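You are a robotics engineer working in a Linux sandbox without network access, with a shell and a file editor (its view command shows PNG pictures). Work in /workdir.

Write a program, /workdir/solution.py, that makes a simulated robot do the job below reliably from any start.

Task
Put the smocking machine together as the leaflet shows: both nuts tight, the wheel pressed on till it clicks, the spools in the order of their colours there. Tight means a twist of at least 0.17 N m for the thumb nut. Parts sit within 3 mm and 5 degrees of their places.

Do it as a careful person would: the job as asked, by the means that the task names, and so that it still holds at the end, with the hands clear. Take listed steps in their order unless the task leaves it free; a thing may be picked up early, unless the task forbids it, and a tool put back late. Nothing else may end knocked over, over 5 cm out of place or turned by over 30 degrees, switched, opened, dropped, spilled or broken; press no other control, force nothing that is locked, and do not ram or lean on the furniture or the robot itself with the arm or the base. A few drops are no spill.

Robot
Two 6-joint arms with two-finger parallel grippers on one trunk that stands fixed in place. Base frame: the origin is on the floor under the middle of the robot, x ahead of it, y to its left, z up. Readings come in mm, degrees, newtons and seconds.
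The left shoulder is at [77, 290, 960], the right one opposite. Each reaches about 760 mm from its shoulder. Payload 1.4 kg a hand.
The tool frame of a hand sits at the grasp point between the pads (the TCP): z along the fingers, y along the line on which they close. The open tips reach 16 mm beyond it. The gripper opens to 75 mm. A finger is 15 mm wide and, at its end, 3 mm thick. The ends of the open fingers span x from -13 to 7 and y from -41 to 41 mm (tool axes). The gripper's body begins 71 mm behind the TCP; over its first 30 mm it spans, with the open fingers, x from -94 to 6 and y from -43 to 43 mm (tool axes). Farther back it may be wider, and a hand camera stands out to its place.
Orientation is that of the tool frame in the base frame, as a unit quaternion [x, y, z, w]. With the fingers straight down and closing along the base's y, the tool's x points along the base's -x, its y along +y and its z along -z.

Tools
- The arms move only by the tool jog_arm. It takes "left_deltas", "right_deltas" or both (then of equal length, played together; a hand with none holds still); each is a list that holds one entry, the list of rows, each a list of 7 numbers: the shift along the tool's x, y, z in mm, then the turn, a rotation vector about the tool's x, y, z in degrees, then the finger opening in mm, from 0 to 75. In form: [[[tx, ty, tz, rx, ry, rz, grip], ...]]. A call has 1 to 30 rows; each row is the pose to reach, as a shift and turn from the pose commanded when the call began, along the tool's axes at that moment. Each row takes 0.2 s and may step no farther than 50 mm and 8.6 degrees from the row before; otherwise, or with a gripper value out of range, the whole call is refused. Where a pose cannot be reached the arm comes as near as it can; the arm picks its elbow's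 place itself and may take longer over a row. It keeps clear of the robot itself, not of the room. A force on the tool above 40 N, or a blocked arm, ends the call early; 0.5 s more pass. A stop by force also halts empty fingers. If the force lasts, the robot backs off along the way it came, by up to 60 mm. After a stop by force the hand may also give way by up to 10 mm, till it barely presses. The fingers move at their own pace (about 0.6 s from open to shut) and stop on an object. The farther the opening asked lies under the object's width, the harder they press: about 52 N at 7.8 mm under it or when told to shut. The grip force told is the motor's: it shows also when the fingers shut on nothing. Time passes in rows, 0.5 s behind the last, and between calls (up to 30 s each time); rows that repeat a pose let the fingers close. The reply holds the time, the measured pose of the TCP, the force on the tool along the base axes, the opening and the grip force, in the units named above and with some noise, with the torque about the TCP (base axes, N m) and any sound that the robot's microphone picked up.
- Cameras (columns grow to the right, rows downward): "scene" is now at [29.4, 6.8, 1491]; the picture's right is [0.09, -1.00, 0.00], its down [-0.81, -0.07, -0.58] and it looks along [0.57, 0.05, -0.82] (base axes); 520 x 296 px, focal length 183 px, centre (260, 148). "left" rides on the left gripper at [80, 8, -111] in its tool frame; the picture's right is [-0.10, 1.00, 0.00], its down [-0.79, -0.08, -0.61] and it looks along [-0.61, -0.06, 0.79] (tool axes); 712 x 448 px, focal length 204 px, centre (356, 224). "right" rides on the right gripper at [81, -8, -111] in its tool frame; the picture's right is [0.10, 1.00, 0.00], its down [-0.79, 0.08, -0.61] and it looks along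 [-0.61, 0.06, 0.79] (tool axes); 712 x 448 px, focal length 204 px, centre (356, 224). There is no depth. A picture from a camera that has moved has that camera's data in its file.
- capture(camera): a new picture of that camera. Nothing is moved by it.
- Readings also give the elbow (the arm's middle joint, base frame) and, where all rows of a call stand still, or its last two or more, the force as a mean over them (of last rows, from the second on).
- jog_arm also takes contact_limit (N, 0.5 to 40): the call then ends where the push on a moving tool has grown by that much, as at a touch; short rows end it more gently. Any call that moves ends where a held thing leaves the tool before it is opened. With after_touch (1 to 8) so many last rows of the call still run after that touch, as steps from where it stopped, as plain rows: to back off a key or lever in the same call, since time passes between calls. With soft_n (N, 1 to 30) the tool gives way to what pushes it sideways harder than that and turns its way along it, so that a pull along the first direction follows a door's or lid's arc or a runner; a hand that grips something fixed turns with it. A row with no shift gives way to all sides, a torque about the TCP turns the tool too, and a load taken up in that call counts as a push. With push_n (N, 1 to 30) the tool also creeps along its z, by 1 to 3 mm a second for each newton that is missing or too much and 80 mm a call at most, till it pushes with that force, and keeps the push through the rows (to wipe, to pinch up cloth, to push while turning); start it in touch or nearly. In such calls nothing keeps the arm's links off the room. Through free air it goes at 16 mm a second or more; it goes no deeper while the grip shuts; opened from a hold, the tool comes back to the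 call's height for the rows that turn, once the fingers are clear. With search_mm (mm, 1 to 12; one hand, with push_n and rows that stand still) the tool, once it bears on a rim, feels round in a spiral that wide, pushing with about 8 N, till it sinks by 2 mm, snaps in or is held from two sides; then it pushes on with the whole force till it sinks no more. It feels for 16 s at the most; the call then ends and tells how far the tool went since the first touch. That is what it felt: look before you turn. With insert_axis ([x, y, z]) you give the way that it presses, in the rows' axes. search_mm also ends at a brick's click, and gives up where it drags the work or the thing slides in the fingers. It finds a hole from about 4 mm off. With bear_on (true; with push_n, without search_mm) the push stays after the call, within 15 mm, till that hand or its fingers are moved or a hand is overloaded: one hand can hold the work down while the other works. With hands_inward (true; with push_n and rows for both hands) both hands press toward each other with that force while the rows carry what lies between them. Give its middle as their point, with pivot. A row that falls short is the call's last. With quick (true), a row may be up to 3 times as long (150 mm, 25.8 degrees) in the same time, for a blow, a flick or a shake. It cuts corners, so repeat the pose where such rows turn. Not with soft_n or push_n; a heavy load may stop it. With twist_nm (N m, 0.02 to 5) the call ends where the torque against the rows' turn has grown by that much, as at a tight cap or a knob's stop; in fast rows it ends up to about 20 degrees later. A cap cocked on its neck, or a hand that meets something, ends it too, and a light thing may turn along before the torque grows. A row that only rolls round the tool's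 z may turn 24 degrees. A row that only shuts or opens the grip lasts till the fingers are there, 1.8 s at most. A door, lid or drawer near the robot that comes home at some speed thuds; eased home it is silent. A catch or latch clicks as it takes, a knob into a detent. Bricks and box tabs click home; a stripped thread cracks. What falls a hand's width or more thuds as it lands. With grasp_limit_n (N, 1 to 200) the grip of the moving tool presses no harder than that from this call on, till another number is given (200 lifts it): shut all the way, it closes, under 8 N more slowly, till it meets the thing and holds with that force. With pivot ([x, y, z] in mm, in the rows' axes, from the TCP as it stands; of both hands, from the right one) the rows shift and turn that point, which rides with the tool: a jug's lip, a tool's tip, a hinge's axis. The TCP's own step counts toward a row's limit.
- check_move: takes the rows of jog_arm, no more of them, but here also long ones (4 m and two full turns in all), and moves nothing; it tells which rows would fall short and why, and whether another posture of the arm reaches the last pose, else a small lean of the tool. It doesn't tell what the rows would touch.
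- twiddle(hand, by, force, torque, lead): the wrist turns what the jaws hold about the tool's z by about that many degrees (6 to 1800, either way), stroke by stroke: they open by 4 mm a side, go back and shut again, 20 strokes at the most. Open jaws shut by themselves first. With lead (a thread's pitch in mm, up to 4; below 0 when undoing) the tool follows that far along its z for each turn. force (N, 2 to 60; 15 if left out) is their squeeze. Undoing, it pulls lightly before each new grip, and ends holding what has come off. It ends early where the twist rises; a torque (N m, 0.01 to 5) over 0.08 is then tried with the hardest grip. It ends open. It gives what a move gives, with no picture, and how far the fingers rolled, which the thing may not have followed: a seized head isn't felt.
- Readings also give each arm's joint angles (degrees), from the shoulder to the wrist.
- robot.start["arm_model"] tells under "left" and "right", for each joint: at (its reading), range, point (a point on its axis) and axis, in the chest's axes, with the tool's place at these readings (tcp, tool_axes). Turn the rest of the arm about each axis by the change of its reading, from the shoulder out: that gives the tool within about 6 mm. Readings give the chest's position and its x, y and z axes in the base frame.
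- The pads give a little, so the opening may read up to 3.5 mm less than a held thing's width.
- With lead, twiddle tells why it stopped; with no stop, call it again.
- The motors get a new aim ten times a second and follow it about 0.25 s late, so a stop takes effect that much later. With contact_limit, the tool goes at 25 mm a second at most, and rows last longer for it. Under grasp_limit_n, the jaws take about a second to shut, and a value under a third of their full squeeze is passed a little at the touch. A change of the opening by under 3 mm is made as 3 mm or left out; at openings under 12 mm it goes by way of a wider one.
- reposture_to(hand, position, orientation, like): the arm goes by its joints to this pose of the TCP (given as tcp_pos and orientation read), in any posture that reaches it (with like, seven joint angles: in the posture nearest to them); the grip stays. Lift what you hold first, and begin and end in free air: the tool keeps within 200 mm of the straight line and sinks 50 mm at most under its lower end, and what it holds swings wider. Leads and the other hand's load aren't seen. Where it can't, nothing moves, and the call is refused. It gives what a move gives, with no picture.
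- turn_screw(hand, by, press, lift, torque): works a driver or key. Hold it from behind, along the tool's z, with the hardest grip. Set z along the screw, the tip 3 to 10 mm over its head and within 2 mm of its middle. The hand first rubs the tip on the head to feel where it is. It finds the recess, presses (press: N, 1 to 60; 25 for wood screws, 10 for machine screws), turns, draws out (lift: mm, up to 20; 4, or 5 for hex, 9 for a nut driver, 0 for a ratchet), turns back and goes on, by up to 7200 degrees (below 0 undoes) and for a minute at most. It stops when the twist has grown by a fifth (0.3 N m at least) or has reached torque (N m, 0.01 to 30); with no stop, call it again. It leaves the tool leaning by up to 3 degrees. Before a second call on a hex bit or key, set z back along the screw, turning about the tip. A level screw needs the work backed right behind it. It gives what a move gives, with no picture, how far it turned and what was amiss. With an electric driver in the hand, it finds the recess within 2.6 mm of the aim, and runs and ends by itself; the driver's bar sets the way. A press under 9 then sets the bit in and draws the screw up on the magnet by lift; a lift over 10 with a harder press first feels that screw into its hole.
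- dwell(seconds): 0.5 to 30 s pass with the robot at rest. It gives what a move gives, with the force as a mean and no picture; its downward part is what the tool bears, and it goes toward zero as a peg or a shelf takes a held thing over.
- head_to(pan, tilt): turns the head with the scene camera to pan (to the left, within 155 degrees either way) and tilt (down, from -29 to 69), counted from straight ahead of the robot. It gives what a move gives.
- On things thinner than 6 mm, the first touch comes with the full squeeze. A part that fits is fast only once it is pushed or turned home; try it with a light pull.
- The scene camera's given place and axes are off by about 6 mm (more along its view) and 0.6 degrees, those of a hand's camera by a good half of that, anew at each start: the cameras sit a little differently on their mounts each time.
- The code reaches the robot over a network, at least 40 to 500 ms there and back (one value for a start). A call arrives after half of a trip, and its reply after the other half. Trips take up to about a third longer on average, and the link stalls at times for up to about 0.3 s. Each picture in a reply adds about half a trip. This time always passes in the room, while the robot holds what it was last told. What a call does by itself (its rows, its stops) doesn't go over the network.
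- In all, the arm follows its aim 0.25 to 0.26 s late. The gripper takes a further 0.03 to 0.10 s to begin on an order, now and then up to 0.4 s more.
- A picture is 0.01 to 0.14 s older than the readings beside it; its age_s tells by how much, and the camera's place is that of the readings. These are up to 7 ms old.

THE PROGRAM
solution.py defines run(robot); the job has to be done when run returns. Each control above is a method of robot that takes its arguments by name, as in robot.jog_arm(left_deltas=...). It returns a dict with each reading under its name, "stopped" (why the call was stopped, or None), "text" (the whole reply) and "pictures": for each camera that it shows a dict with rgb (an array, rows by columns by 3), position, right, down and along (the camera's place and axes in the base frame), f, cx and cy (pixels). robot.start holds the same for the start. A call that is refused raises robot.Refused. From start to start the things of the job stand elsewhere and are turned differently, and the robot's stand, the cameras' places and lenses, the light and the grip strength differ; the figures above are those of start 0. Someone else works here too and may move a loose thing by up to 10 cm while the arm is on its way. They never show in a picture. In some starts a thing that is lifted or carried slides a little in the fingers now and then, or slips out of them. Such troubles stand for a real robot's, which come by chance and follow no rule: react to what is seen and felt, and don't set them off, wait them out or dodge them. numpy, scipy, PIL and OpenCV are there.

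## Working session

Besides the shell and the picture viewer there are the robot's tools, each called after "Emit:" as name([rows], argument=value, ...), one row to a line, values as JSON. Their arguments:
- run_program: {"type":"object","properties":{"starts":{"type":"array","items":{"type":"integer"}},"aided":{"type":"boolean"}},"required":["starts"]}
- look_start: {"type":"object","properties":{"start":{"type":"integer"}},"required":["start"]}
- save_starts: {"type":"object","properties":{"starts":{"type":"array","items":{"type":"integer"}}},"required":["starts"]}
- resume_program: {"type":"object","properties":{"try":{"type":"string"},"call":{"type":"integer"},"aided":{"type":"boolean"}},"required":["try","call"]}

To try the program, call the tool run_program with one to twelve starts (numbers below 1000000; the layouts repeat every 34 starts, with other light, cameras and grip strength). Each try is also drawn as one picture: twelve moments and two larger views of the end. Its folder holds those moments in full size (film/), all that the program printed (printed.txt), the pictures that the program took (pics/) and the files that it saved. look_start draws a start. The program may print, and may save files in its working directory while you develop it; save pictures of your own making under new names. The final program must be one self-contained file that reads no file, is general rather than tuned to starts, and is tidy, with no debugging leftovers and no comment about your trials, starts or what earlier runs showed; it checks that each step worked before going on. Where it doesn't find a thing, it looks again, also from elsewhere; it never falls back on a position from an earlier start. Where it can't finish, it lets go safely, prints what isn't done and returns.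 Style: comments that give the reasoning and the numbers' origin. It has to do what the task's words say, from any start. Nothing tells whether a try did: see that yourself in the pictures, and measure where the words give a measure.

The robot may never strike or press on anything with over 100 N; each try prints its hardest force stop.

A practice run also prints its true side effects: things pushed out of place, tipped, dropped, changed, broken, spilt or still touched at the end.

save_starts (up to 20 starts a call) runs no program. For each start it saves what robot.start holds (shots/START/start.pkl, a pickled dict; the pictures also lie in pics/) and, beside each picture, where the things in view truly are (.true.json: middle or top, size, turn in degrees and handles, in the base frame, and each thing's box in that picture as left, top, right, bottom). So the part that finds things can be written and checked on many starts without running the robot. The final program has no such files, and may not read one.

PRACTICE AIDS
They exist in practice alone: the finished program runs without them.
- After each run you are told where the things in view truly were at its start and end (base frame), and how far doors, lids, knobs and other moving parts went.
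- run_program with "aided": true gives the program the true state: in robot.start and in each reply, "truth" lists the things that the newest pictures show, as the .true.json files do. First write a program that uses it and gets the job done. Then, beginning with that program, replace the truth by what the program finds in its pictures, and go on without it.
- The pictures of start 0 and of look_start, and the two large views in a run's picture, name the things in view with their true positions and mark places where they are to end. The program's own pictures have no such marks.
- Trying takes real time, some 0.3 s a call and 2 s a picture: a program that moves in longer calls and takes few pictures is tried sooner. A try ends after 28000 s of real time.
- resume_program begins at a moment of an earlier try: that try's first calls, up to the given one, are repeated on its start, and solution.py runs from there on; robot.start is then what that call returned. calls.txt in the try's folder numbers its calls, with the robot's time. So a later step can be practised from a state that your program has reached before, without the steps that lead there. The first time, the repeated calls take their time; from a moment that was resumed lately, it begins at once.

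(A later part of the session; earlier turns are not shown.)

Emit:
run_program(starts=[7], aided=true)

```text
start 7: the program ran to its end; ended at 119 s after 84 calls; force stops 0; side effects: none; picture: runs/015_start7/film.png
truly, at the start (base frame, mm): slotted cheek middle [510.0, 185.0, 793.0], turned -90.0 degrees; bearing block middle [389.0, 179.0, 756.0], turned -164.0 degrees; top strap middle [255.0, 134.0, 744.0], turned -17.0 degrees; slotted cheek middle [510.0, 115.0, 793.0], turned -90.0 degrees; bearing block middle [510.0, 270.0, 756.0], turned 30.0 degrees; top strap middle [373.0, 61.0, 753.0], turned -20.0 degrees; drive roller middle [460.0, -360.0, 767.0], turned 180.0 degrees; top roller middle [530.0, -350.0, 767.0], turned 180.0 degrees; gathering spool middle [510.0, 34.0, 764.0], turned 101.0 degrees; gathering spool middle [384.0, 280.0, 764.0], turned 41.0 degrees; gathering spool middle [330.0, 50.0, 764.0], turned -90.0 degrees; gathering spool middle [306.0, 203.0, 764.0], turned -90.0 degrees; gathering spool middle [410.0, 222.0, 764.0], turned -76.0 degrees; thumb nut middle [360.0, -255.0, 756.0], turned -135.0 degrees; thumb nut middle [313.0, -181.0, 756.0], turned -173.0 degrees; hand wheel middle [336.0, -420.0, 773.0], turned 180.0 degrees
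truly, at the end (base frame, mm): slotted cheek middle [510.0, 185.0, 793.0], turned -90.0 degrees; bearing block middle [389.0, 179.0, 756.0], turned -164.0 degrees; top strap middle [255.0, 134.0, 744.0], turned -17.0 degrees; slotted cheek middle [510.0, 115.0, 793.0], turned -90.0 degrees; top strap middle [373.0, 61.0, 753.0], turned -20.0 degrees; drive roller middle [460.0, -360.0, 767.0], turned 180.0 degrees; top roller middle [530.0, -350.0, 767.0], turned 180.0 degrees; gathering spool middle [510.0, 34.0, 764.0], turned 101.0 degrees; gathering spool middle [384.0, 280.0, 764.0], turned 41.0 degrees; gathering spool middle [330.0, 50.0, 764.0], turned -90.0 degrees; gathering spool middle [306.0, 203.0, 764.0], turned -90.0 degrees; gathering spool middle [410.0, 222.0, 764.0], turned -76.0 degrees; thumb nut middle [360.0, -255.0, 756.0], turned -135.0 degrees; thumb nut middle [313.0, -181.0, 756.0], turned -173.0 degrees; hand wheel middle [336.0, -420.0, 773.0], turned 180.0 degrees; smocking leaflet middle [749.0, -206.0, 873.0], turned -86.0 degrees
1row elbow [ 0.03  0.03  0.03  0.03  0.03  0.03  0.03  0.03 -0.03 -0.03 -0.03 -0.03 -0.03 -0.03] sd [0.01 0.03 0.03 0.01 0.01 0.  ] other [0.   0.02 0.02]
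6row elbow [-0.03 -0.04 -0.06 -0.06 -0.06 -0.06 -0.06 -0.06 -0.06 -0.06 -0.06 -0.03 -0.03 -0.03] sd [0.   0.03 0.02 0.03 0.   0.03] other [0.01 0.02 0.01]
contact elbow [-0.03 -0.03 -0.03 -0.03 -0.03 -0.03 -0.03 -0.03 -0.03 -0.03 -0.03 -0.04 -0.04 -0.04] sd [0.   0.01 0.   0.01 0.01 0.01] other [0.   0.01 0.01]
tiny elbow [-0.04 -0.04 -0.04 -0.04 -0.04 -0.04 -0.04 -0.04 -0.04 -0.04 -0.05 -0.04 -0.04 -0.04] sd [0.01 0.   0.   0.01 0.01 0.02] other [0.   0.   0.01]
repost elbow [-0.34 -0.36 -0.36 -0.35 -0.35 -0.35 -0.35 -0.35 -0.35 -0.35 -0.35 -0.35 -0.35 -0.35] sd [0.   0.01 0.   0.01 0.01 0.  ] other [0. 0. 0.]
clock: 105.8
left_tcp_pos: [541.6, 211.8, 912.5]
left_orientation: [0.087, 0.987, -0.017, 0.131]
left_force: [-1.9, 1.2, 0.3]
left_moment: [0.0, -0.02, -0.01]
left_gripper_width: 74.9
left_grip_force:
dq [ 0.03  0.36  0.37 -0.82  0.36  0.31] lag [ 0.12  0.04  0.31 -0.89  0.63  0.48] 1.1
dq [-0.24 -0.18  0.73 -0.27  0.11  0.21] lag [-0.09  0.05 -0.39  0.98 -0.36  0.38] 1.1
dq [-0.23 -0.29 -0.64  0.56 -0.2  -0.1 ] lag [ 0.05 -0.19 -0.59  0.73 -0.14 -0.36] 1.1
dq [ 0.01  0.06 -0.49  0.43  0.31  0.1 ] lag [ 0.01 -0.31  0.39 -0.57  0.8   0.84] 1.1
dq [-0.87 -1.18  0.33 -0.38  0.07  0.22] lag [-0.08 -0.27 -0.12 -0.34 -0.35 -0.17] 1.1
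dq [ 2.16  0.03 -0.18  1.21 -0.08 -0.11] lag [ 0.17  0.24 -0.14  0.92  0.16  0.39] 1.1
dq [-1.03 -0.14  0.89 -0.71 -1.1  -0.51] lag [-0.12  0.   -0.48 -0.31 -0.62 -0.45] 1.1
dq [ 0.02  0.16 -0.5  -0.06 -0.   -0.1 ] lag [ 0.08  0.34 -0.24 -0.26  0.65 -0.17] 1.1
dq [ 0.43  1.56 -0.09 -0.33  0.99  0.02] lag [-0.01  0.06  0.27 -0.84  0.35 -0.19] 1.1
dq [ 0.14 -0.63  0.59 -0.19 -0.88 -0.03] lag [-0.01 -0.68  0.27  0.15 -0.75  0.03] 1.1
dq [-0.31  0.15 -1.08 -0.6   0.3   0.03] lag [-0.11  0.11 -0.54 -0.33  0.39 -0.15] 1.1
dq [ 0.06  0.36 -1.42  0.69  0.98 -0.02] lag [-0.08  0.09  0.21  0.33  0.44  0.04] 1.1
```

```bash
cd /workdir && wc -l src/*.py dev/*.py solution.py && cat src/a_geom.py src/b_joints.py src/c_shape.py
```

```text
    92 src/a_geom.py
    61 src/b_joints.py
   123 src/c_shape.py
   212 src/d_parts.py
   210 src/e_view.py
    67 src/f_hand.py
   243 src/g_arm.py
    20 src/h_board.py
   115 src/i_plan.py
   115 src/j_carry.py
    48 dev/ba.py
    30 dev/boot.py
    31 dev/harness.py
    24 dev/lag.py
    67 dev/models.py
     9 dev/t1.py
    15 dev/t10.py
    55 dev/t11.py
    29 dev/t12.py
    16 dev/t13.py
    18 dev/t14.py
    14 dev/t15.py
    59 dev/t16.py
     5 dev/t17.py
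    17 dev/t18.py
    11 dev/t19.py
    14 dev/t2.py
    17 dev/t20.py
    12 dev/t21.py
    13 dev/t3.py
    13 dev/t30.py
    29 dev/t31.py
    15 dev/t32.py
     3 dev/t33.py
    11 dev/t4.py
    13 dev/t5.py
    12 dev/t6.py
     9 dev/t7.py
    10 dev/t8.py
    26 dev/t9.py
    21 dev/truthlib.py
    60 dev/util.py
    28 solution.py
  2012 total
import itertools

import cv2
import numpy as np
from scipy.spatial import ConvexHull
from scipy.spatial.transform import Rotation

# ----------------------------------------------------------------------------
# Poses: 4 x 4 matrices, millimetres and degrees
# ----------------------------------------------------------------------------

X, Y, Z = np.eye(3)


def unit(v):
    v = np.asarray(v, float)
    return v / np.maximum(np.linalg.norm(v, axis=-1, keepdims=True), 1e-12)


def norm(v):
    return float(np.linalg.norm(v))


def wrap(angle, period=360.0):
    return (angle + period / 2) % period - period / 2


def rot(axis, degrees=1.0):
    """Rotation matrix of the rotation vector axis * degrees."""
    return cv2.Rodrigues(np.radians(np.asarray(axis, float) * degrees))[0]


def rotvec(R):
    return Rotation.from_matrix(R[:3, :3]).as_rotvec(degrees=True)


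def pose(p=(0, 0, 0), R=None):
    T = np.eye(4)
    T[:3, 3] = p
    if R is not None:
        T[:3, :3] = R
    return T


def inv(T):
    return pose(-T[:3, :3].T @ T[:3, 3], T[:3, :3].T)


def apply(T, points):
    """The points moved by the pose T; an array of poses gives a set of points for each."""
    if T.ndim > 2:
        return np.asarray(points, float) @ T[..., :3, :3].swapaxes(-1, -2) + T[..., None, :3, 3]
    return np.asarray(points, float) @ T[:3, :3].T + T[:3, 3]


def nudge(T, step):
    """T shifted by step[:3] and turned about its own origin by step[3:], both in the outer axes."""
    return pose(T[:3, 3] + step[:3], rot(step[3:]) @ T[:3, :3])


def gap(T, ref):
    """The step that nudges ref to T."""
    return np.r_[T[:3, 3] - ref[:3, 3], rotvec(T[:3, :3] @ ref[:3, :3].T)]


def shifted(T, by):
    return pose(by) @ T


def turned(T, about, R):
    """T turned by R round the point `about`."""
    return pose(about + R @ (T[:3, 3] - about), R @ T[:3, :3])


def heading(v):
    return float(np.degrees(np.arctan2(v[1], v[0])))


def angle_between(a, b):
    return float(np.degrees(np.arccos(np.clip(unit(a) @ unit(b), -1, 1))))


def swing(a, b):
    """The smallest rotation that takes direction a to direction b."""
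    axis = np.cross(unit(a), unit(b))
    if norm(axis) < 1e-9:
        axis = np.cross(a, X if abs(unit(a)[0]) < 0.9 else Y)
    return rot(unit(axis), angle_between(a, b))


def trace(*words):  # DEV
    print(*[np.array2string(w, precision=2, suppress_small=True, max_line_width=200) if isinstance(w, np.ndarray) else w for w in words])  # DEV
from a_geom import *
# ----------------------------------------------------------------------------
# Kinematics. Lengths and ranges are those of the robot's arm model; side is 1 for the left arm, -1 for the right
# ----------------------------------------------------------------------------

DOWN = np.diag([-1.0, 1.0, -1.0])  # the tool's axes with the fingers straight down
UPPER_ARM, FOREARM, WRIST, HAND = np.array([[0, 0, 264], [245, 0, 60], [0, 0, -74], [-44, 0, -166.3]])
SHOULDER_OUT = 20.0
# The elbow is straight at 14 degrees, where the arm loses its stiffness and its way; 22 keeps off that.
JOINT_RANGE = np.array([[-148, 173], [-88, 118], [22, 175], [-88, 88], [2, 178], [-118, 118]], float)


def shoulder(side):
    return np.array([60.0, 300.0 * side, 960.0])


def chain(side, q):
    """The tool's pose at the joint angles q, and each joint's axis and a point on it."""
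    a = rot(Z, -side * q[0])
    b = a @ rot(Y, q[1])
    c = b @ rot(Y, q[2] - 90)
    d = c @ rot(Y, q[3] - 90)
    e = d @ rot(X, side * (q[4] - 90))
    f = e @ rot(Z, side * q[5])
    points = np.cumsum([shoulder(side), a @ X * SHOULDER_OUT, b @ UPPER_ARM, c @ FOREARM, d @ WRIST, 0 * X], axis=0)
    axes = np.array([-side * Z, a @ Y, a @ Y, a @ Y, side * d @ X, side * e @ Z])
    return pose(points[-1] + f @ HAND, f @ DOWN), axes, points


def forward(side, q):
    return chain(side, q)[0]


def jacobian(side, q, offset=0.0):
    """Shift (mm) and turn (degrees) of the point at this offset from the TCP, for a degree of each joint."""
    T, axes, points = chain(side, q)
    return np.c_[np.radians(np.cross(axes, T[:3, 3] + offset - points)), axes].T


def backward(side, T):
    """The joint angles for one tool pose or an array of them. Beyond reach, the elbow comes out straight."""
    f = T[..., :3, :3] @ DOWN
    wrist = T[..., :3, 3] - f @ HAND - shoulder(side)
    pan = np.arctan2(wrist[..., 1], wrist[..., 0])
    cos, sin = np.cos(pan)[..., None], np.sin(pan)[..., None]
    ahead, across = cos * f[..., 0, :] + sin * f[..., 1, :], cos * f[..., 1, :] - sin * f[..., 0, :]
    pitch = np.arctan2(ahead[..., 2], f[..., 2, 2])
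    lean, roll = -np.arcsin(np.clip(across[..., 2], -1, 1)), np.arctan2(across[..., 0], across[..., 1])
    out = np.hypot(wrist[..., 0], wrist[..., 1]) - SHOULDER_OUT - WRIST[2] * np.sin(pitch)
    up = wrist[..., 2] - WRIST[2] * np.cos(pitch)
    upper, fore = norm(UPPER_ARM), norm(FOREARM)
    bend = np.arccos(np.clip((out ** 2 + up ** 2 - upper ** 2 - fore ** 2) / (2 * upper * fore), -1, 1))
    lift = np.arctan2(out, up) - np.arctan2(fore * np.sin(bend), upper + fore * np.cos(bend))
    elbow = bend + np.arctan2(FOREARM[2], FOREARM[0])
    q = [-side * pan, lift, elbow, pitch - lift - elbow + np.pi, np.pi / 2 + side * lean, side * roll]
    return np.degrees(np.stack(q, -1))


def spare(q):
    """Degrees left to the nearest end of a joint's range."""
    return np.minimum(q - JOINT_RANGE[:, 0], JOINT_RANGE[:, 1] - q).min(-1)
from a_geom import *
# ----------------------------------------------------------------------------
# Shapes: the edges that a camera can see, and convex solids that hide them
# ----------------------------------------------------------------------------


class Solid:
    """A convex body, kept as its corners and its faces' planes."""

    def __init__(self, corners):
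        self.corners = np.asarray(corners, float)
        self.planes = np.unique(ConvexHull(self.corners).equations.round(6), axis=0)
        self.middle = (self.corners.min(0) + self.corners.max(0)) / 2
        self.radius = np.linalg.norm(self.corners - self.middle, axis=1).max()

    def hides(self, points, eye):
        """Which points lie behind this body, seen from eye. It is thinned so as not to hide its own edges."""
        ray = eye - points
        t = np.clip(((self.middle - points) * ray).sum(1) / (ray * ray).sum(1), 0, 1)
        near = np.flatnonzero(((points + t[:, None] * ray - self.middle) ** 2).sum(1) < self.radius ** 2)
        hidden = np.zeros(len(points), bool)
        if len(near):
            height = points[near] @ self.planes[:, :3].T + self.planes[:, 3] + 0.12
            rate = ray[near] @ self.planes[:, :3].T
            t = -height / np.where(np.abs(rate) < 1e-9, 1e-9, rate)
            enter = np.where(rate <= -1e-9, t, 0).max(1).clip(0, None)
            hidden[near] = enter < np.where(rate > -1e-9, t, 1).min(1).clip(None, 1)
        return hidden

    def cloud(self, pitch):
        """Points all over the surface, about `pitch` apart."""
        points = []
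        for a, b, c in self.corners[ConvexHull(self.corners).simplices]:
            count = int(2 * max(norm(b - a), norm(c - a), norm(c - b)) / pitch) + 1
            u, v = np.array(np.triu_indices(count + 1))[..., None] / count
            points.append(a + v * (b - a) + u * (c - b))
        points = np.vstack([self.corners] + points)
        return points[np.unique(np.floor(points / pitch), axis=0, return_index=True)[1]]


def box_corners(lo, hi):
    return np.array(list(itertools.product(*zip(lo, hi))), float)


def circle(centre, axis, radius, count):
    """Points and tangents of a circle round a coordinate axis."""
    u, v = np.roll(axis, 1), np.roll(axis, 2)
    a = (np.arange(count)[:, None] + 0.5) * 2 * np.pi / count
    return centre + radius * (np.cos(a) * u + np.sin(a) * v), np.cos(a) * v - np.sin(a) * u


class Shape:
    """A thing's edges as rows of: point, tangent, length, and a radius where the row is the axis of a round
    side, whose outline depends on the eye."""

    def __init__(self, pitch=1.0):
        self.pitch = pitch
        self.rows = np.zeros((0, 8))
        self.solids = []

    def line(self, a, b, radius=0.0):
        a, b = np.asarray(a, float), np.asarray(b, float)
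        count = max(2, int(round(norm(b - a) / self.pitch)))
        t = (np.arange(count)[:, None] + 0.5) / count
        rest = np.tile(np.r_[unit(b - a), norm(b - a) / count, radius], (count, 1))
        self.rows = np.vstack([self.rows, np.hstack([a + t * (b - a), rest])])

    def loop(self, corners):
        for a, b in zip(corners, np.roll(corners, 1, axis=0)):
            self.line(a, b)

    def rectangle(self, x0, x1, y0, y1, z):
        self.loop([(x0, y0, z), (x1, y0, z), (x1, y1, z), (x0, y1, z)])

    def rim(self, centre, axis, radius):
        count = max(12, int(round(2 * np.pi * radius / self.pitch)))
        rest = np.tile([2 * np.pi * radius / count, 0], (count, 1))
        self.rows = np.vstack([self.rows, np.hstack([*circle(np.asarray(centre), axis, radius, count), rest])])

    def box(self, lo, hi, edges=True):
        corners = box_corners(lo, hi)
        self.solids.append(Solid(corners))
        for a, b in itertools.combinations(corners, 2):
            if edges and np.count_nonzero(a - b) == 1:
                self.line(a, b)

    def prism(self, outline, y0, y1):
        """The edges of an outline in x and z, drawn out along y."""
        for y in (y0, y1):
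            self.loop([(x, y, z) for x, z in outline])
        for x, z in outline:
            self.line((x, y0, z), (x, y1, z))

    def rod(self, centre, axis, radius, start, end, rims=(True, True)):
        ends = [np.asarray(centre) + axis * start, np.asarray(centre) + axis * end]
        self.solids.append(Solid(np.vstack([circle(e, axis, radius, 16)[0] for e in ends])))
        self.line(*ends, radius)
        self.line(*ends, -radius)
        for e, drawn in zip(ends, rims):
            if drawn:
                self.rim(e, axis, radius)

    def edges(self, eye):
        """Points, tangents and lengths of all edges for an eye in the shape's frame, hidden ones too."""
        point, tangent, radius = self.rows[:, :3], self.rows[:, 3:6], self.rows[:, 7:]
        out = eye - point
        out -= tangent * (out * tangent).sum(1, keepdims=True)
        sine = np.clip(np.abs(radius) / np.maximum(np.linalg.norm(out, axis=1, keepdims=True), 1e-6), 0, 1)
        out = unit(out)
        point = point + radius * np.sqrt(1 - sine ** 2) * np.cross(tangent, out) + np.abs(radius) * sine * out
        return point, tangent, self.rows[:, 6]

    def hides(self, points, eye):
        hidden = np.zeros(len(points), bool)
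        for solid in self.solids:
            hidden |= solid.hides(points, eye)
        return hidden

    def corners(self):
        return np.vstack([s.corners for s in self.solids])

    def cloud(self, pitch):
        return np.vstack([s.cloud(pitch) for s in self.solids])
```

```bash
cd /workdir && cat src/d_parts.py src/e_view.py
```

```text
from c_shape import *
# ----------------------------------------------------------------------------
# The kit, as measured in close pictures. All places are in the board's frame: its origin is under the middle of
# the machine's base, x runs away from the robot, y to the left, and z is the height over the floor
# ----------------------------------------------------------------------------

TABLE, MAT, BASE = 740.0, 749.1, 765.0  # heights of the three surfaces
BOARD = np.array([[-190.0, -400.0], [130.0, 400.0]])
SLOT_X, SLOT_Y = 25.0, 85.0  # middles of the base's two slots
PIN_X, PIN_Y, PIN_TOP = -47.0, (80.0, 40.0, 0.0, -40.0, -80.0), 787.0  # the spools' pins, from the left
CHEEK_FOOT = 753.0  # height of a seated cheek's bottom
CHEEK_HEIGHT, CHEEK_SLOT, STUD_X, STUD_TOP = 67.0, 28.0, 16.5, 84.5  # in the cheek's own frame
JOURNAL, SHOULDER = 6.0, 99.0  # a roller's bearing radius, and where the drive roller steps down for the wheel
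LYING = rot(X, 90)  # lays a round part's axis (its z) along -y


def board_shape():
    s = Shape(2.5)
    s.box((*BOARD[0], TABLE), (*BOARD[1], MAT), edges=False)
    s.rectangle(-185.1, 124.9, -395.1, 395.1, MAT)
    s.box((-70, -100, MAT), (70, 100, BASE))
    s.box((10, 180, MAT), (90, 320, 760.9))  # the cheeks' rack
    s.box((-155, -340, MAT), (-95.2, -300, 758.9))  # the wheel's stand
    for side in (1, -1):
        s.rectangle(SLOT_X - 25.5, SLOT_X + 25.5, side * SLOT_Y - 6.4, side * SLOT_Y + 6.4, BASE)
        s.box((-13.5, side * 83 - 255, MAT), (83.5, side * 83 - 245, 767))  # the rollers' cradle
    s.pitch = 1.0
    for y in PIN_Y:
        s.rod((PIN_X, y, 0), Z, 2.4, BASE, PIN_TOP, (False, True))
        s.rod((-130, 200 + 1.25 * y, 0), Z, 1.9, MAT, 761.2, (False, True))  # pegs for spare spools
    return s


def cheek_shape():
    s, top, low = Shape(), CHEEK_HEIGHT - 0.2, CHEEK_SLOT - 0.2
    s.prism([(-24.8, 0), (24.8, 0), (24.8, top), (6.4, top), (6.4, low), (-6.4, low), (-6.4, top), (-24.8, top)], -5.9, 5.9)
    for x0, x1, z in ((-24.8, -6.4, top), (6.4, 24.8, top), (-24.8, 24.8, low)):
        s.box((x0, -5.9, 0), (x1, 5.9, z), edges=False)
    s.rod((STUD_X, 0, 0), Z, 2.9, top, STUD_TOP)
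    s.rod((-STUD_X, 0, 0), Z, 2.65, top, 74.7)
    return s


def roller_shape(drive):
    s = Shape(1.5)
    s.rod(0 * Z, Z, 12.65, -73, 73)
    s.rod(0 * Z, Z, 5.9, -94, -73, (True, False))
    s.rod(0 * Z, Z, 5.9, 73, SHOULDER if drive else 94, (False, True))
    if drive:
        s.rod(0 * Z, Z, 3.8, SHOULDER, 112.3, (False, True))
    return s


def block_shape():
    s = Shape(0.7)
    s.box((-10.9, 7, -7), (10.9, 9.4, 7))
    s.box((-10.9, -9.4, -7), (10.9, -7, 7))
    s.box((-5.8, -7, -7), (5.8, 7, 7))
    return s


def strap_shape():
    s = Shape(0.7)
    s.box((-24.85, -7.2, -4.35), (24.85, 7.2, 4.35))
    for x, z in itertools.product((STUD_X, -STUD_X), (4.35, -4.35)):
        s.rim((x, 0, z), Z, 3.5)
    return s


def nut_shape():
    s = Shape(0.7)
    s.rod(0 * Z, Z, 12.3, -1.8, 6.7)
    s.rod(0 * Z, Z, 6.0, -6.7, -1.8, (True, False))
    for z in (6.7, -6.7):
        s.rim(z * Z, Z, 3.5)
    return s


def wheel_shape():
    s = Shape()
    s.rod(0 * Z, Z, 21.9, -6.9, 6.9)
    s.rim(-6.9 * Z, Z, 4.3)
    return s


def spool_shape():
    s = Shape(0.7)
    s.rod(0 * Z, Z, 11.1, -14.3, 14.3, (False, False))
    for z in (15, -15):
        s.rod(0 * Z, Z, 11.8, *sorted((z, z * 14.3 / 15)))
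        s.rim(z * Z, Z, 3.5)
    return s


class Kind:
    """A sort of part.
    grips: closing axis, point between the pads, width, how far the tips may reach past that point (best first), cost;
    rests: the axes that point up when it lies still, the usual one first;
    flips: the axes about which half a turn leaves it the same, as any turn about z does for a round part;
    weight in N."""

    def __init__(self, name, shape, grips, rests, flips=(), round_part=False, weight=0.2):
        self.name, self.shape, self.round, self.weight = name, shape, round_part, weight
        self.rests = [swing(up, Z) for up in rests]
        self.flips = [np.eye(3)] + [rot(axis, 180) for axis in flips]
        spins = [rot(Z, a) for a in range(0, 360, 10)] if round_part else [np.eye(3)]
        self.alike = np.array([pose(R=flip @ spin) for flip in self.flips for spin in spins])
        self.corners, self.cloud = shape.corners(), shape.cloud(3.0)
        grasps = []  # the tool's pose in the part's frame, coming from all round each closing axis
        for axis, point, width, depths, cost in grips:
            for y, angle, depth in itertools.product((axis, -axis), range(0, 360, 5), depths):
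                z = rot(axis, angle) @ np.roll(axis, 1)
                T = pose(point, np.c_[np.cross(y, z), y, z]) @ pose(Z * depth - TIP_MIDDLE)
                grasps.append((T, width, cost + 0.25 * abs(depths[0] - depth)))
        self.grasps, self.widths, self.costs = map(np.array, zip(*grasps))
        Kind.known[name] = self  # DEV

    known = {}  # DEV
    def __reduce__(self): return (kind_named, (self.name,))  # DEV

    def resting(self, R, x, y, level):
        """Its pose when it is turned by R and its lowest point is at that level."""
        return pose((x, y, level - (self.corners @ R[2]).min()), R)


def kind_named(name): return Kind.known[name]  # DEV
TIP_MIDDLE = np.array([1.75, 0, 16])  # the middle of the fingers' end edge, in the tool frame
CHEEK = Kind("cheek", cheek_shape(), [(Y, (-14, 0, 52), 12.0, (10,), 0), (X, (0, 0, 55), 49.6, (6, 3, 0), 4)],
             (Z, Y, -Y, X, -X), weight=0.8)
DRIVE_ROLLER = Kind("drive roller", roller_shape(True), [(X, (0, 0, 0), 25.3, (9, 6, 4), 0)], (X,), (), True, 3.0)
TOP_ROLLER = Kind("top roller", roller_shape(False), [(X, (0, 0, 0), 25.3, (9, 6, 4), 0)], (X,), (X,), True, 3.0)
BLOCK = Kind("bearing block", block_shape(), [(Y, (0, 0, 0), 19.0, (3, 1, 0, -1, -2), 0), (X, (0, 0, 0), 21.8, (3, 1, -1), 4),
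                                              (Z, (0, 0, 0), 14.0, (3, 1, -1), 4)], (Z, X, Y), (X, Y, Z))
STRAP = Kind("top strap", strap_shape(), [(Y, (0, 0, 0), 14.5, (2, 1, 0, -1), 0), (X, (0, 0, 0), 49.7, (2, 0, -1), 4)],
             (Z, Y), (X, Y, Z))
NUT = Kind("thumb nut", nut_shape(), [(X, (0, 0, 2.5), 24.6, (5, 3, 1), 0)], (Z, X, -Z), (), True)
WHEEL = Kind("hand wheel", wheel_shape(), [(X, (0, 0, 0), 44.0, (5, 3, 1), 0)], (X, Z, -Z), (), True, 0.3)
SPOOL = Kind("spool", spool_shape(), [(X, (0, 0, 0), 23.0, (4, 1, -2), 0)], (Z, X), (X,), True)


class Thing:
    """One part and where it is believed to be. A landmark is known well enough to locate a camera by."""

    def __init__(self, kind, T):
        self.kind, self.T = kind, T
        self.landmark = self.held = self.fitted = False
        self.colour = None

    @property
    def body(self):
        return self.kind.shape, self.T


class Relief:
    """The height of whatever stands on the table, on a grid of 1 mm. The hands come from above, so a pose that
    clears this can also be reached straight down."""

    LOW, SIZE = np.array([-620.0, -850.0]), np.array([980, 1800])

    def __init__(self, bodies, under=None):
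        self.heights = np.full(self.SIZE, TABLE, np.float32) if under is None else under.heights.copy()
        self.widened = {}
        for shape, T in bodies:
            for solid in shape.solids:
                cells = self.cells(apply(T, solid.corners))
                (i0, j0), (i1, j1) = cells.min(0), cells.max(0) + 1
                x, y = np.ogrid[i0:i1, j0:j1]
                top, bottom = np.inf, -np.inf
                for *normal, offset in solid.planes @ inv(T):
                    level = -(normal[0] * (x + self.LOW[0]) + normal[1] * (y + self.LOW[1]) + offset)
                    if normal[2] > -1e-5:
                        top = np.minimum(top, level / max(normal[2], 1e-5))
                    else:
                        bottom = np.maximum(bottom, level / normal[2])
                patch = self.heights[i0:i1, j0:j1]
                patch[:] = np.where(top >= bottom, np.maximum(patch, top), patch)

    def cells(self, points):
        return np.round(points[..., :2] - self.LOW).astype(int).clip(0, self.SIZE - 1)

    def height(self, points, margin):
        """The height of the highest thing within `margin` mm of each point."""
        if margin not in self.widened:
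            disc = cv2.getStructuringElement(cv2.MORPH_ELLIPSE, (2 * margin + 1,) * 2)
            self.widened[margin] = cv2.dilate(self.heights, disc)
        cells = self.cells(points)
        return self.widened[margin][cells[..., 0], cells[..., 1]]

    def clearance(self, points, margin):
        return (points[..., 2] - self.height(points, margin)).min(-1)


class World:
    """The board, the parts, and where the robot stands (site: its base frame in the board's)."""

    def __init__(self, site):
        self.site = site
        self.board = (board_shape(), np.eye(4))
        self.things = []
        keep_out = Shape()
        keep_out.box((-100, -420, TABLE), (125, 420, 900), edges=False)  # the beam that carries the arms
        self.walls = [(keep_out, site)]
        self.ground = Relief([self.board] + self.walls)

    def landmarks(self):
        return [self.board] + [t.body for t in self.things if t.landmark and not t.held]

    def standing(self, but=None):
        return [t.body for t in self.things if not t.held and t is not but]

    def relief(self, but=None):
        return Relief(self.standing(but), self.ground)
from d_parts import *
# ----------------------------------------------------------------------------
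# Pictures, and fitting shapes to their edges
# ----------------------------------------------------------------------------

DIRECTIONS = 12  # bins of edge direction in the maps for coarse searches


def sample(image, uv):
    uv = uv.astype(np.float32)
    return cv2.remap(image, uv[..., 0], uv[..., 1], cv2.INTER_LINEAR, borderMode=cv2.BORDER_REPLICATE)


class View:
    """A picture, its camera's pose (axes: right, down, along) and the (shape, pose) pairs that ride with it."""

    def __init__(self, picture):
        self.rgb = np.asarray(picture["rgb"], np.uint8)
        axes = np.array([picture["right"], picture["down"], picture["along"]], float).T
        self.told = pose(picture["position"], Rotation.from_matrix(axes).as_matrix())
        self.T = self.told.copy()
        self.f = float(picture["f"])
        self.centre = np.array([picture["cx"], picture["cy"]]) - 0.5  # pixel indices count from a pixel's middle
        self.size = np.array(self.rgb.shape[1::-1])
        self.riders = []
        # Brightness and two colour differences, the latter weighted up since shading hardly changes them.
        # A lens blurs light, not grey values, so edges are located with the camera's gamma undone. The
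        # logarithm makes contrasts count alike in light and shade; the 25 keeps the grain of black areas down.
        rgb = self.rgb.astype(np.float32)
        mix = np.float32([[0.3, 1.2, 0.5], [0.5, -1.2, 0.5], [0.2, 0, -1.0]])
        self.light = cv2.GaussianBlur(110 * (rgb / 110) ** 1.8, (0, 0), 0.6) @ mix
        self.tone = np.log(cv2.GaussianBlur(rgb, (0, 0), 0.6) + 25) @ mix
        self.maps = {}

    def project(self, points, T=None):
        """Pixels and depths of points in the base frame, for the camera at T."""
        local = apply(inv(self.T if T is None else T), points)
        return self.centre + self.f * local[..., :2] / np.maximum(local[..., 2:], 1e-3), local[..., 2]

    def rays(self, uv):
        uv = (np.asarray(uv, float) - self.centre) / self.f
        return unit(np.concatenate([uv, np.ones_like(uv[..., :1])], -1) @ self.T[:3, :3].T)

    def on_level(self, uv, z):
        ray = self.rays(uv)
        return self.T[:3, 3] + ray * (z - self.T[2, 3]) / np.minimum(ray[..., 2:], -1e-3)

    def inside(self, uv, border=3):
        return ((uv >= border) & (uv <= self.size - 1 - border)).all(-1)

    def hidden(self, points, things):
        """Which points are behind the things, or behind what rides with the camera."""
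        hidden = np.zeros(len(points), bool)
        for shape, T in list(things) + [(s, self.T @ T) for s, T in self.riders]:
            rest = np.flatnonzero(~hidden)
            back = inv(T)
            hidden[rest] = shape.hides(apply(back, points[rest]), apply(back, self.T[:3, 3]))
        return hidden

    def edges(self, things, others=()):
        """The visible edge points of things (base frame), their tangents, and their lengths in pixels."""
        parts = []
        for shape, T in things:
            point, tangent, length = shape.edges(apply(inv(T), self.T[:3, 3]))
            parts.append(np.c_[apply(T, point), tangent @ T[:3, :3].T, length])
        rows = np.vstack(parts)
        uv, depth = self.project(rows[:, :3])
        pixels = np.linalg.norm(self.project(rows[:, :3] + rows[:, 3:6] * rows[:, 6:])[0] - uv, axis=1)
        # About one point for every 1.5 pixels of edge is all that the picture can tell apart.
        keep = (depth > 20) & self.inside(uv) & (np.diff(np.floor(np.cumsum(pixels.clip(0, 1.5)) / 1.5), prepend=0) > 0)
        rows, pixels = rows[keep], pixels[keep].clip(1.5, 4)
        keep = ~self.hidden(rows[:, :3], list(things) + list(others))
        return rows[keep, :3], rows[keep, 3:6], pixels[keep]

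    def normals(self, points, tangents):
        uv = self.project(points)[0]
        along = unit(self.project(points + tangents * 0.1)[0] - uv)
        return uv, np.stack([-along[..., 1], along[..., 0]], -1)

    def peaks(self, uv, normal, reach):
        """The picture's steps along each normal: offsets to a fraction of a pixel, and strengths from 0 to 1."""
        offsets = np.arange(-reach - 1, reach + 1.01, 0.5)
        line = uv[:, None] + normal[:, None] * offsets[:, None]
        along = normal[:, None, ::-1] * [1, -1]
        profile = sum(sample(self.light, line + along * k) for k in (-1, 0, 1)) / 3
        step = np.linalg.norm(profile[:, 2:] - profile[:, :-2], axis=2)
        left, mid, right = step[:, :-2], step[:, 1:-1], step[:, 2:]
        top = (mid > left) & (mid >= right)
        offset = offsets[2:-2] + 0.25 * top * (right - left) / np.maximum(2 * mid - left - right, 1e-6)
        contrast = mid / (profile[:, 2:-2, 0] + 10)
        return offset, top * contrast ** 2 / (contrast ** 2 + 0.09 ** 2)

    def edge_maps(self, blur):
        """For each direction, how near a pixel is to an edge that runs so, less what chance gives there."""
        if blur not in self.maps:
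            gx, gy = (cv2.Sobel(self.tone, cv2.CV_32F, *d, scale=1 / 8) for d in ((1, 0), (0, 1)))
            xx, xy, yy = (gx * gx).sum(2), (gx * gy).sum(2), (gy * gy).sum(2)
            across = 0.5 * np.arctan2(2 * xy, xx - yy)
            power = xx + yy
            strength = power / (power + 0.03 ** 2 + 1.5 * cv2.GaussianBlur(power, (0, 0), 2))
            maps = []
            for k in range(DIRECTIONS):
                m = strength * np.maximum(np.cos(2 * (across - k * np.pi / DIRECTIONS)), 0) ** 3
                m = cv2.GaussianBlur(m.astype(np.float32), (0, 0), blur) * np.sqrt(1 + blur ** 2)
                maps.append(m - 0.7 * cv2.GaussianBlur(m, (0, 0), 3 * blur + 2))
            self.maps[blur] = np.array(maps, np.float32)
        return self.maps[blur]

    def match(self, points, tangents, weights, blur):
        """Coarse scores of many sets of edge points (last two axes: point, xyz) at once."""
        uv, normal = self.normals(points, tangents)
        k = np.round(np.arctan2(normal[..., 1], normal[..., 0]) * DIRECTIONS / np.pi).astype(int) % DIRECTIONS
        at = np.round(uv).clip(0, self.size - 1).astype(int)
        return (self.edge_maps(blur)[k, at[..., 1], at[..., 0]] * self.inside(uv)) @ weights


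def edge_equations(view, points, tangents, weights, origin, spread):
    """Normal equations for a small move (mm, and degrees about origin) that lays the points on the picture's
    edges, looked for within about `spread` pixels; and the length of edge that is found already."""
    if len(points) == 0:
        return np.zeros((6, 6)), np.zeros(6), 0.0
    uv, normal = view.normals(points, tangents)
    offset, strength = view.peaks(uv, normal, np.ceil(2.5 * spread))
    fit = strength * np.exp(-0.5 * (offset / spread) ** 2)
    best = fit.argmax(1)[:, None]
    miss, fit = np.take_along_axis(offset, best, 1)[:, 0], np.take_along_axis(fit, best, 1)[:, 0]
    depth = view.project(points)[1][:, None]
    slope = np.c_[view.f * normal, -(normal * (uv - view.centre)).sum(1)] / depth @ view.T[:3, :3].T
    J = np.c_[slope, np.radians(np.cross(points - origin, slope))]
    # Errors along an edge go together over some 8 pixels, and are about half the spread.
    w = fit * weights / 8 / (0.5 * spread) ** 2
    return J.T @ (J * w[:, None]), J.T @ (w * miss), float(fit @ weights)


def belief(shift, turn, R=None):
    """The information matrix of a pose known to these deviations (mm, degrees) along the axes R."""
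    axes = np.kron(np.eye(2), np.eye(3) if R is None else R[:3, :3])
    return axes @ np.diag(np.r_[np.ones(3) * shift, np.ones(3) * turn] ** -2.0) @ axes.T


class Fit:
    """A fitted pose, its information matrix, and how many of the pixels of edge in view were found."""

    def __init__(self, T, information, found, visible):
        self.T, self.information, self.found, self.visible = T, information, found, visible
        self.share = found / max(visible, 1.0)


def fit_thing(views, shape, start, prior, information, others=(), spreads=(3, 2, 1.4, 1, 0.8)):
    """The pose of shape that agrees best with the views and with the prior pose."""
    T = start
    for spread in spreads:
        seen = [(v, *v.edges([(shape, T)], others)) for v in views]
        back = inv(T)
        for _ in range(3):
            move = T @ back
            H, g, found = information.copy(), information @ gap(prior, T), 0.0
            for view, points, tangents, weights in seen:
                h, b, f = edge_equations(view, apply(move, points), tangents @ move[:3, :3].T, weights, T[:3, 3], spread)
                H, g, found = H + h, g + b, found + f
            T = nudge(T, np.linalg.solve(H, g))
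    return Fit(T, H, found, sum(s[3].sum() for s in seen))


def fit_camera(sights, start, prior, information, others=(), spreads=(4, 2.5, 1.5, 1, 0.8)):
    """The camera pose that agrees best with the prior pose and with sights: (view, things in it) from one place."""
    T = start
    for spread in spreads:
        for view, _ in sights:
            view.T = T
        seen = [(view, *view.edges(things, others)) for view, things in sights]
        for _ in range(3):
            H, g, found = information.copy(), information @ gap(prior, T), 0.0
            for view, points, tangents, weights in seen:
                view.T = T
                h, b, f = edge_equations(view, points, tangents, weights, T[:3, 3], spread)
                H, g, found = H + h, g - b, found + f
            T = nudge(T, np.linalg.solve(H, g))
    return Fit(T, H, found, sum(s[3].sum() for s in seen))


def distinct(scores, places, apart, count):
    """Indices of the best scores whose places are at least `apart` from each other."""
    scores, chosen = np.array(scores, float), []
    while len(chosen) < count and np.isfinite(scores.max()):
        chosen.append(int(scores.argmax()))
        scores[np.linalg.norm(places - places[chosen[-1]], axis=1) < apart] = -np.inf
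    return chosen


def locate_camera(view, things, prior, information, others=()):
    """Like fit_camera, for a prior of any width: turning the camera makes up for most of any error of its pose,
    so turns are tried first, out to three deviations."""
    view.T = prior
    points, tangents, weights = view.edges(things, others)
    if len(points) == 0:
        return Fit(prior, information, 0.0, 0.0)
    eye = prior[:3, 3]
    variance = np.diag(np.linalg.inv(information))
    doubt = np.sqrt(variance[3:].max() + variance[:3].max() * np.degrees(1 / np.median(np.linalg.norm(points - eye, axis=1))) ** 2)
    if doubt < 0.6:
        return fit_camera([(view, things)], prior, prior, information, others, (3, 2, 1.4, 1, 0.8))
    steps = np.arange(-12, 13.0)
    turns = np.array([w for w in itertools.product(steps, repeat=3) if norm(w) <= min(3 * doubt, 12)])
    some = slice(None, None, len(points) // 300 + 1)
    batches = np.array_split(Rotation.from_rotvec(turns, degrees=True).as_matrix(), len(turns) // 200 + 1)
    scores = np.concatenate([view.match((points[some] - eye) @ R + eye, tangents[some] @ R, weights[some], 3) for R in batches])
    fits = [fit_camera([(view, things)], nudge(prior, np.r_[0, 0, 0, turns[k]]), prior, information, others, (7, 5, 3, 2, 1.4, 1, 0.8))
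            for k in distinct(scores, turns, 2.5, 4)]
    return max(fits, key=lambda fit: fit.found)
```

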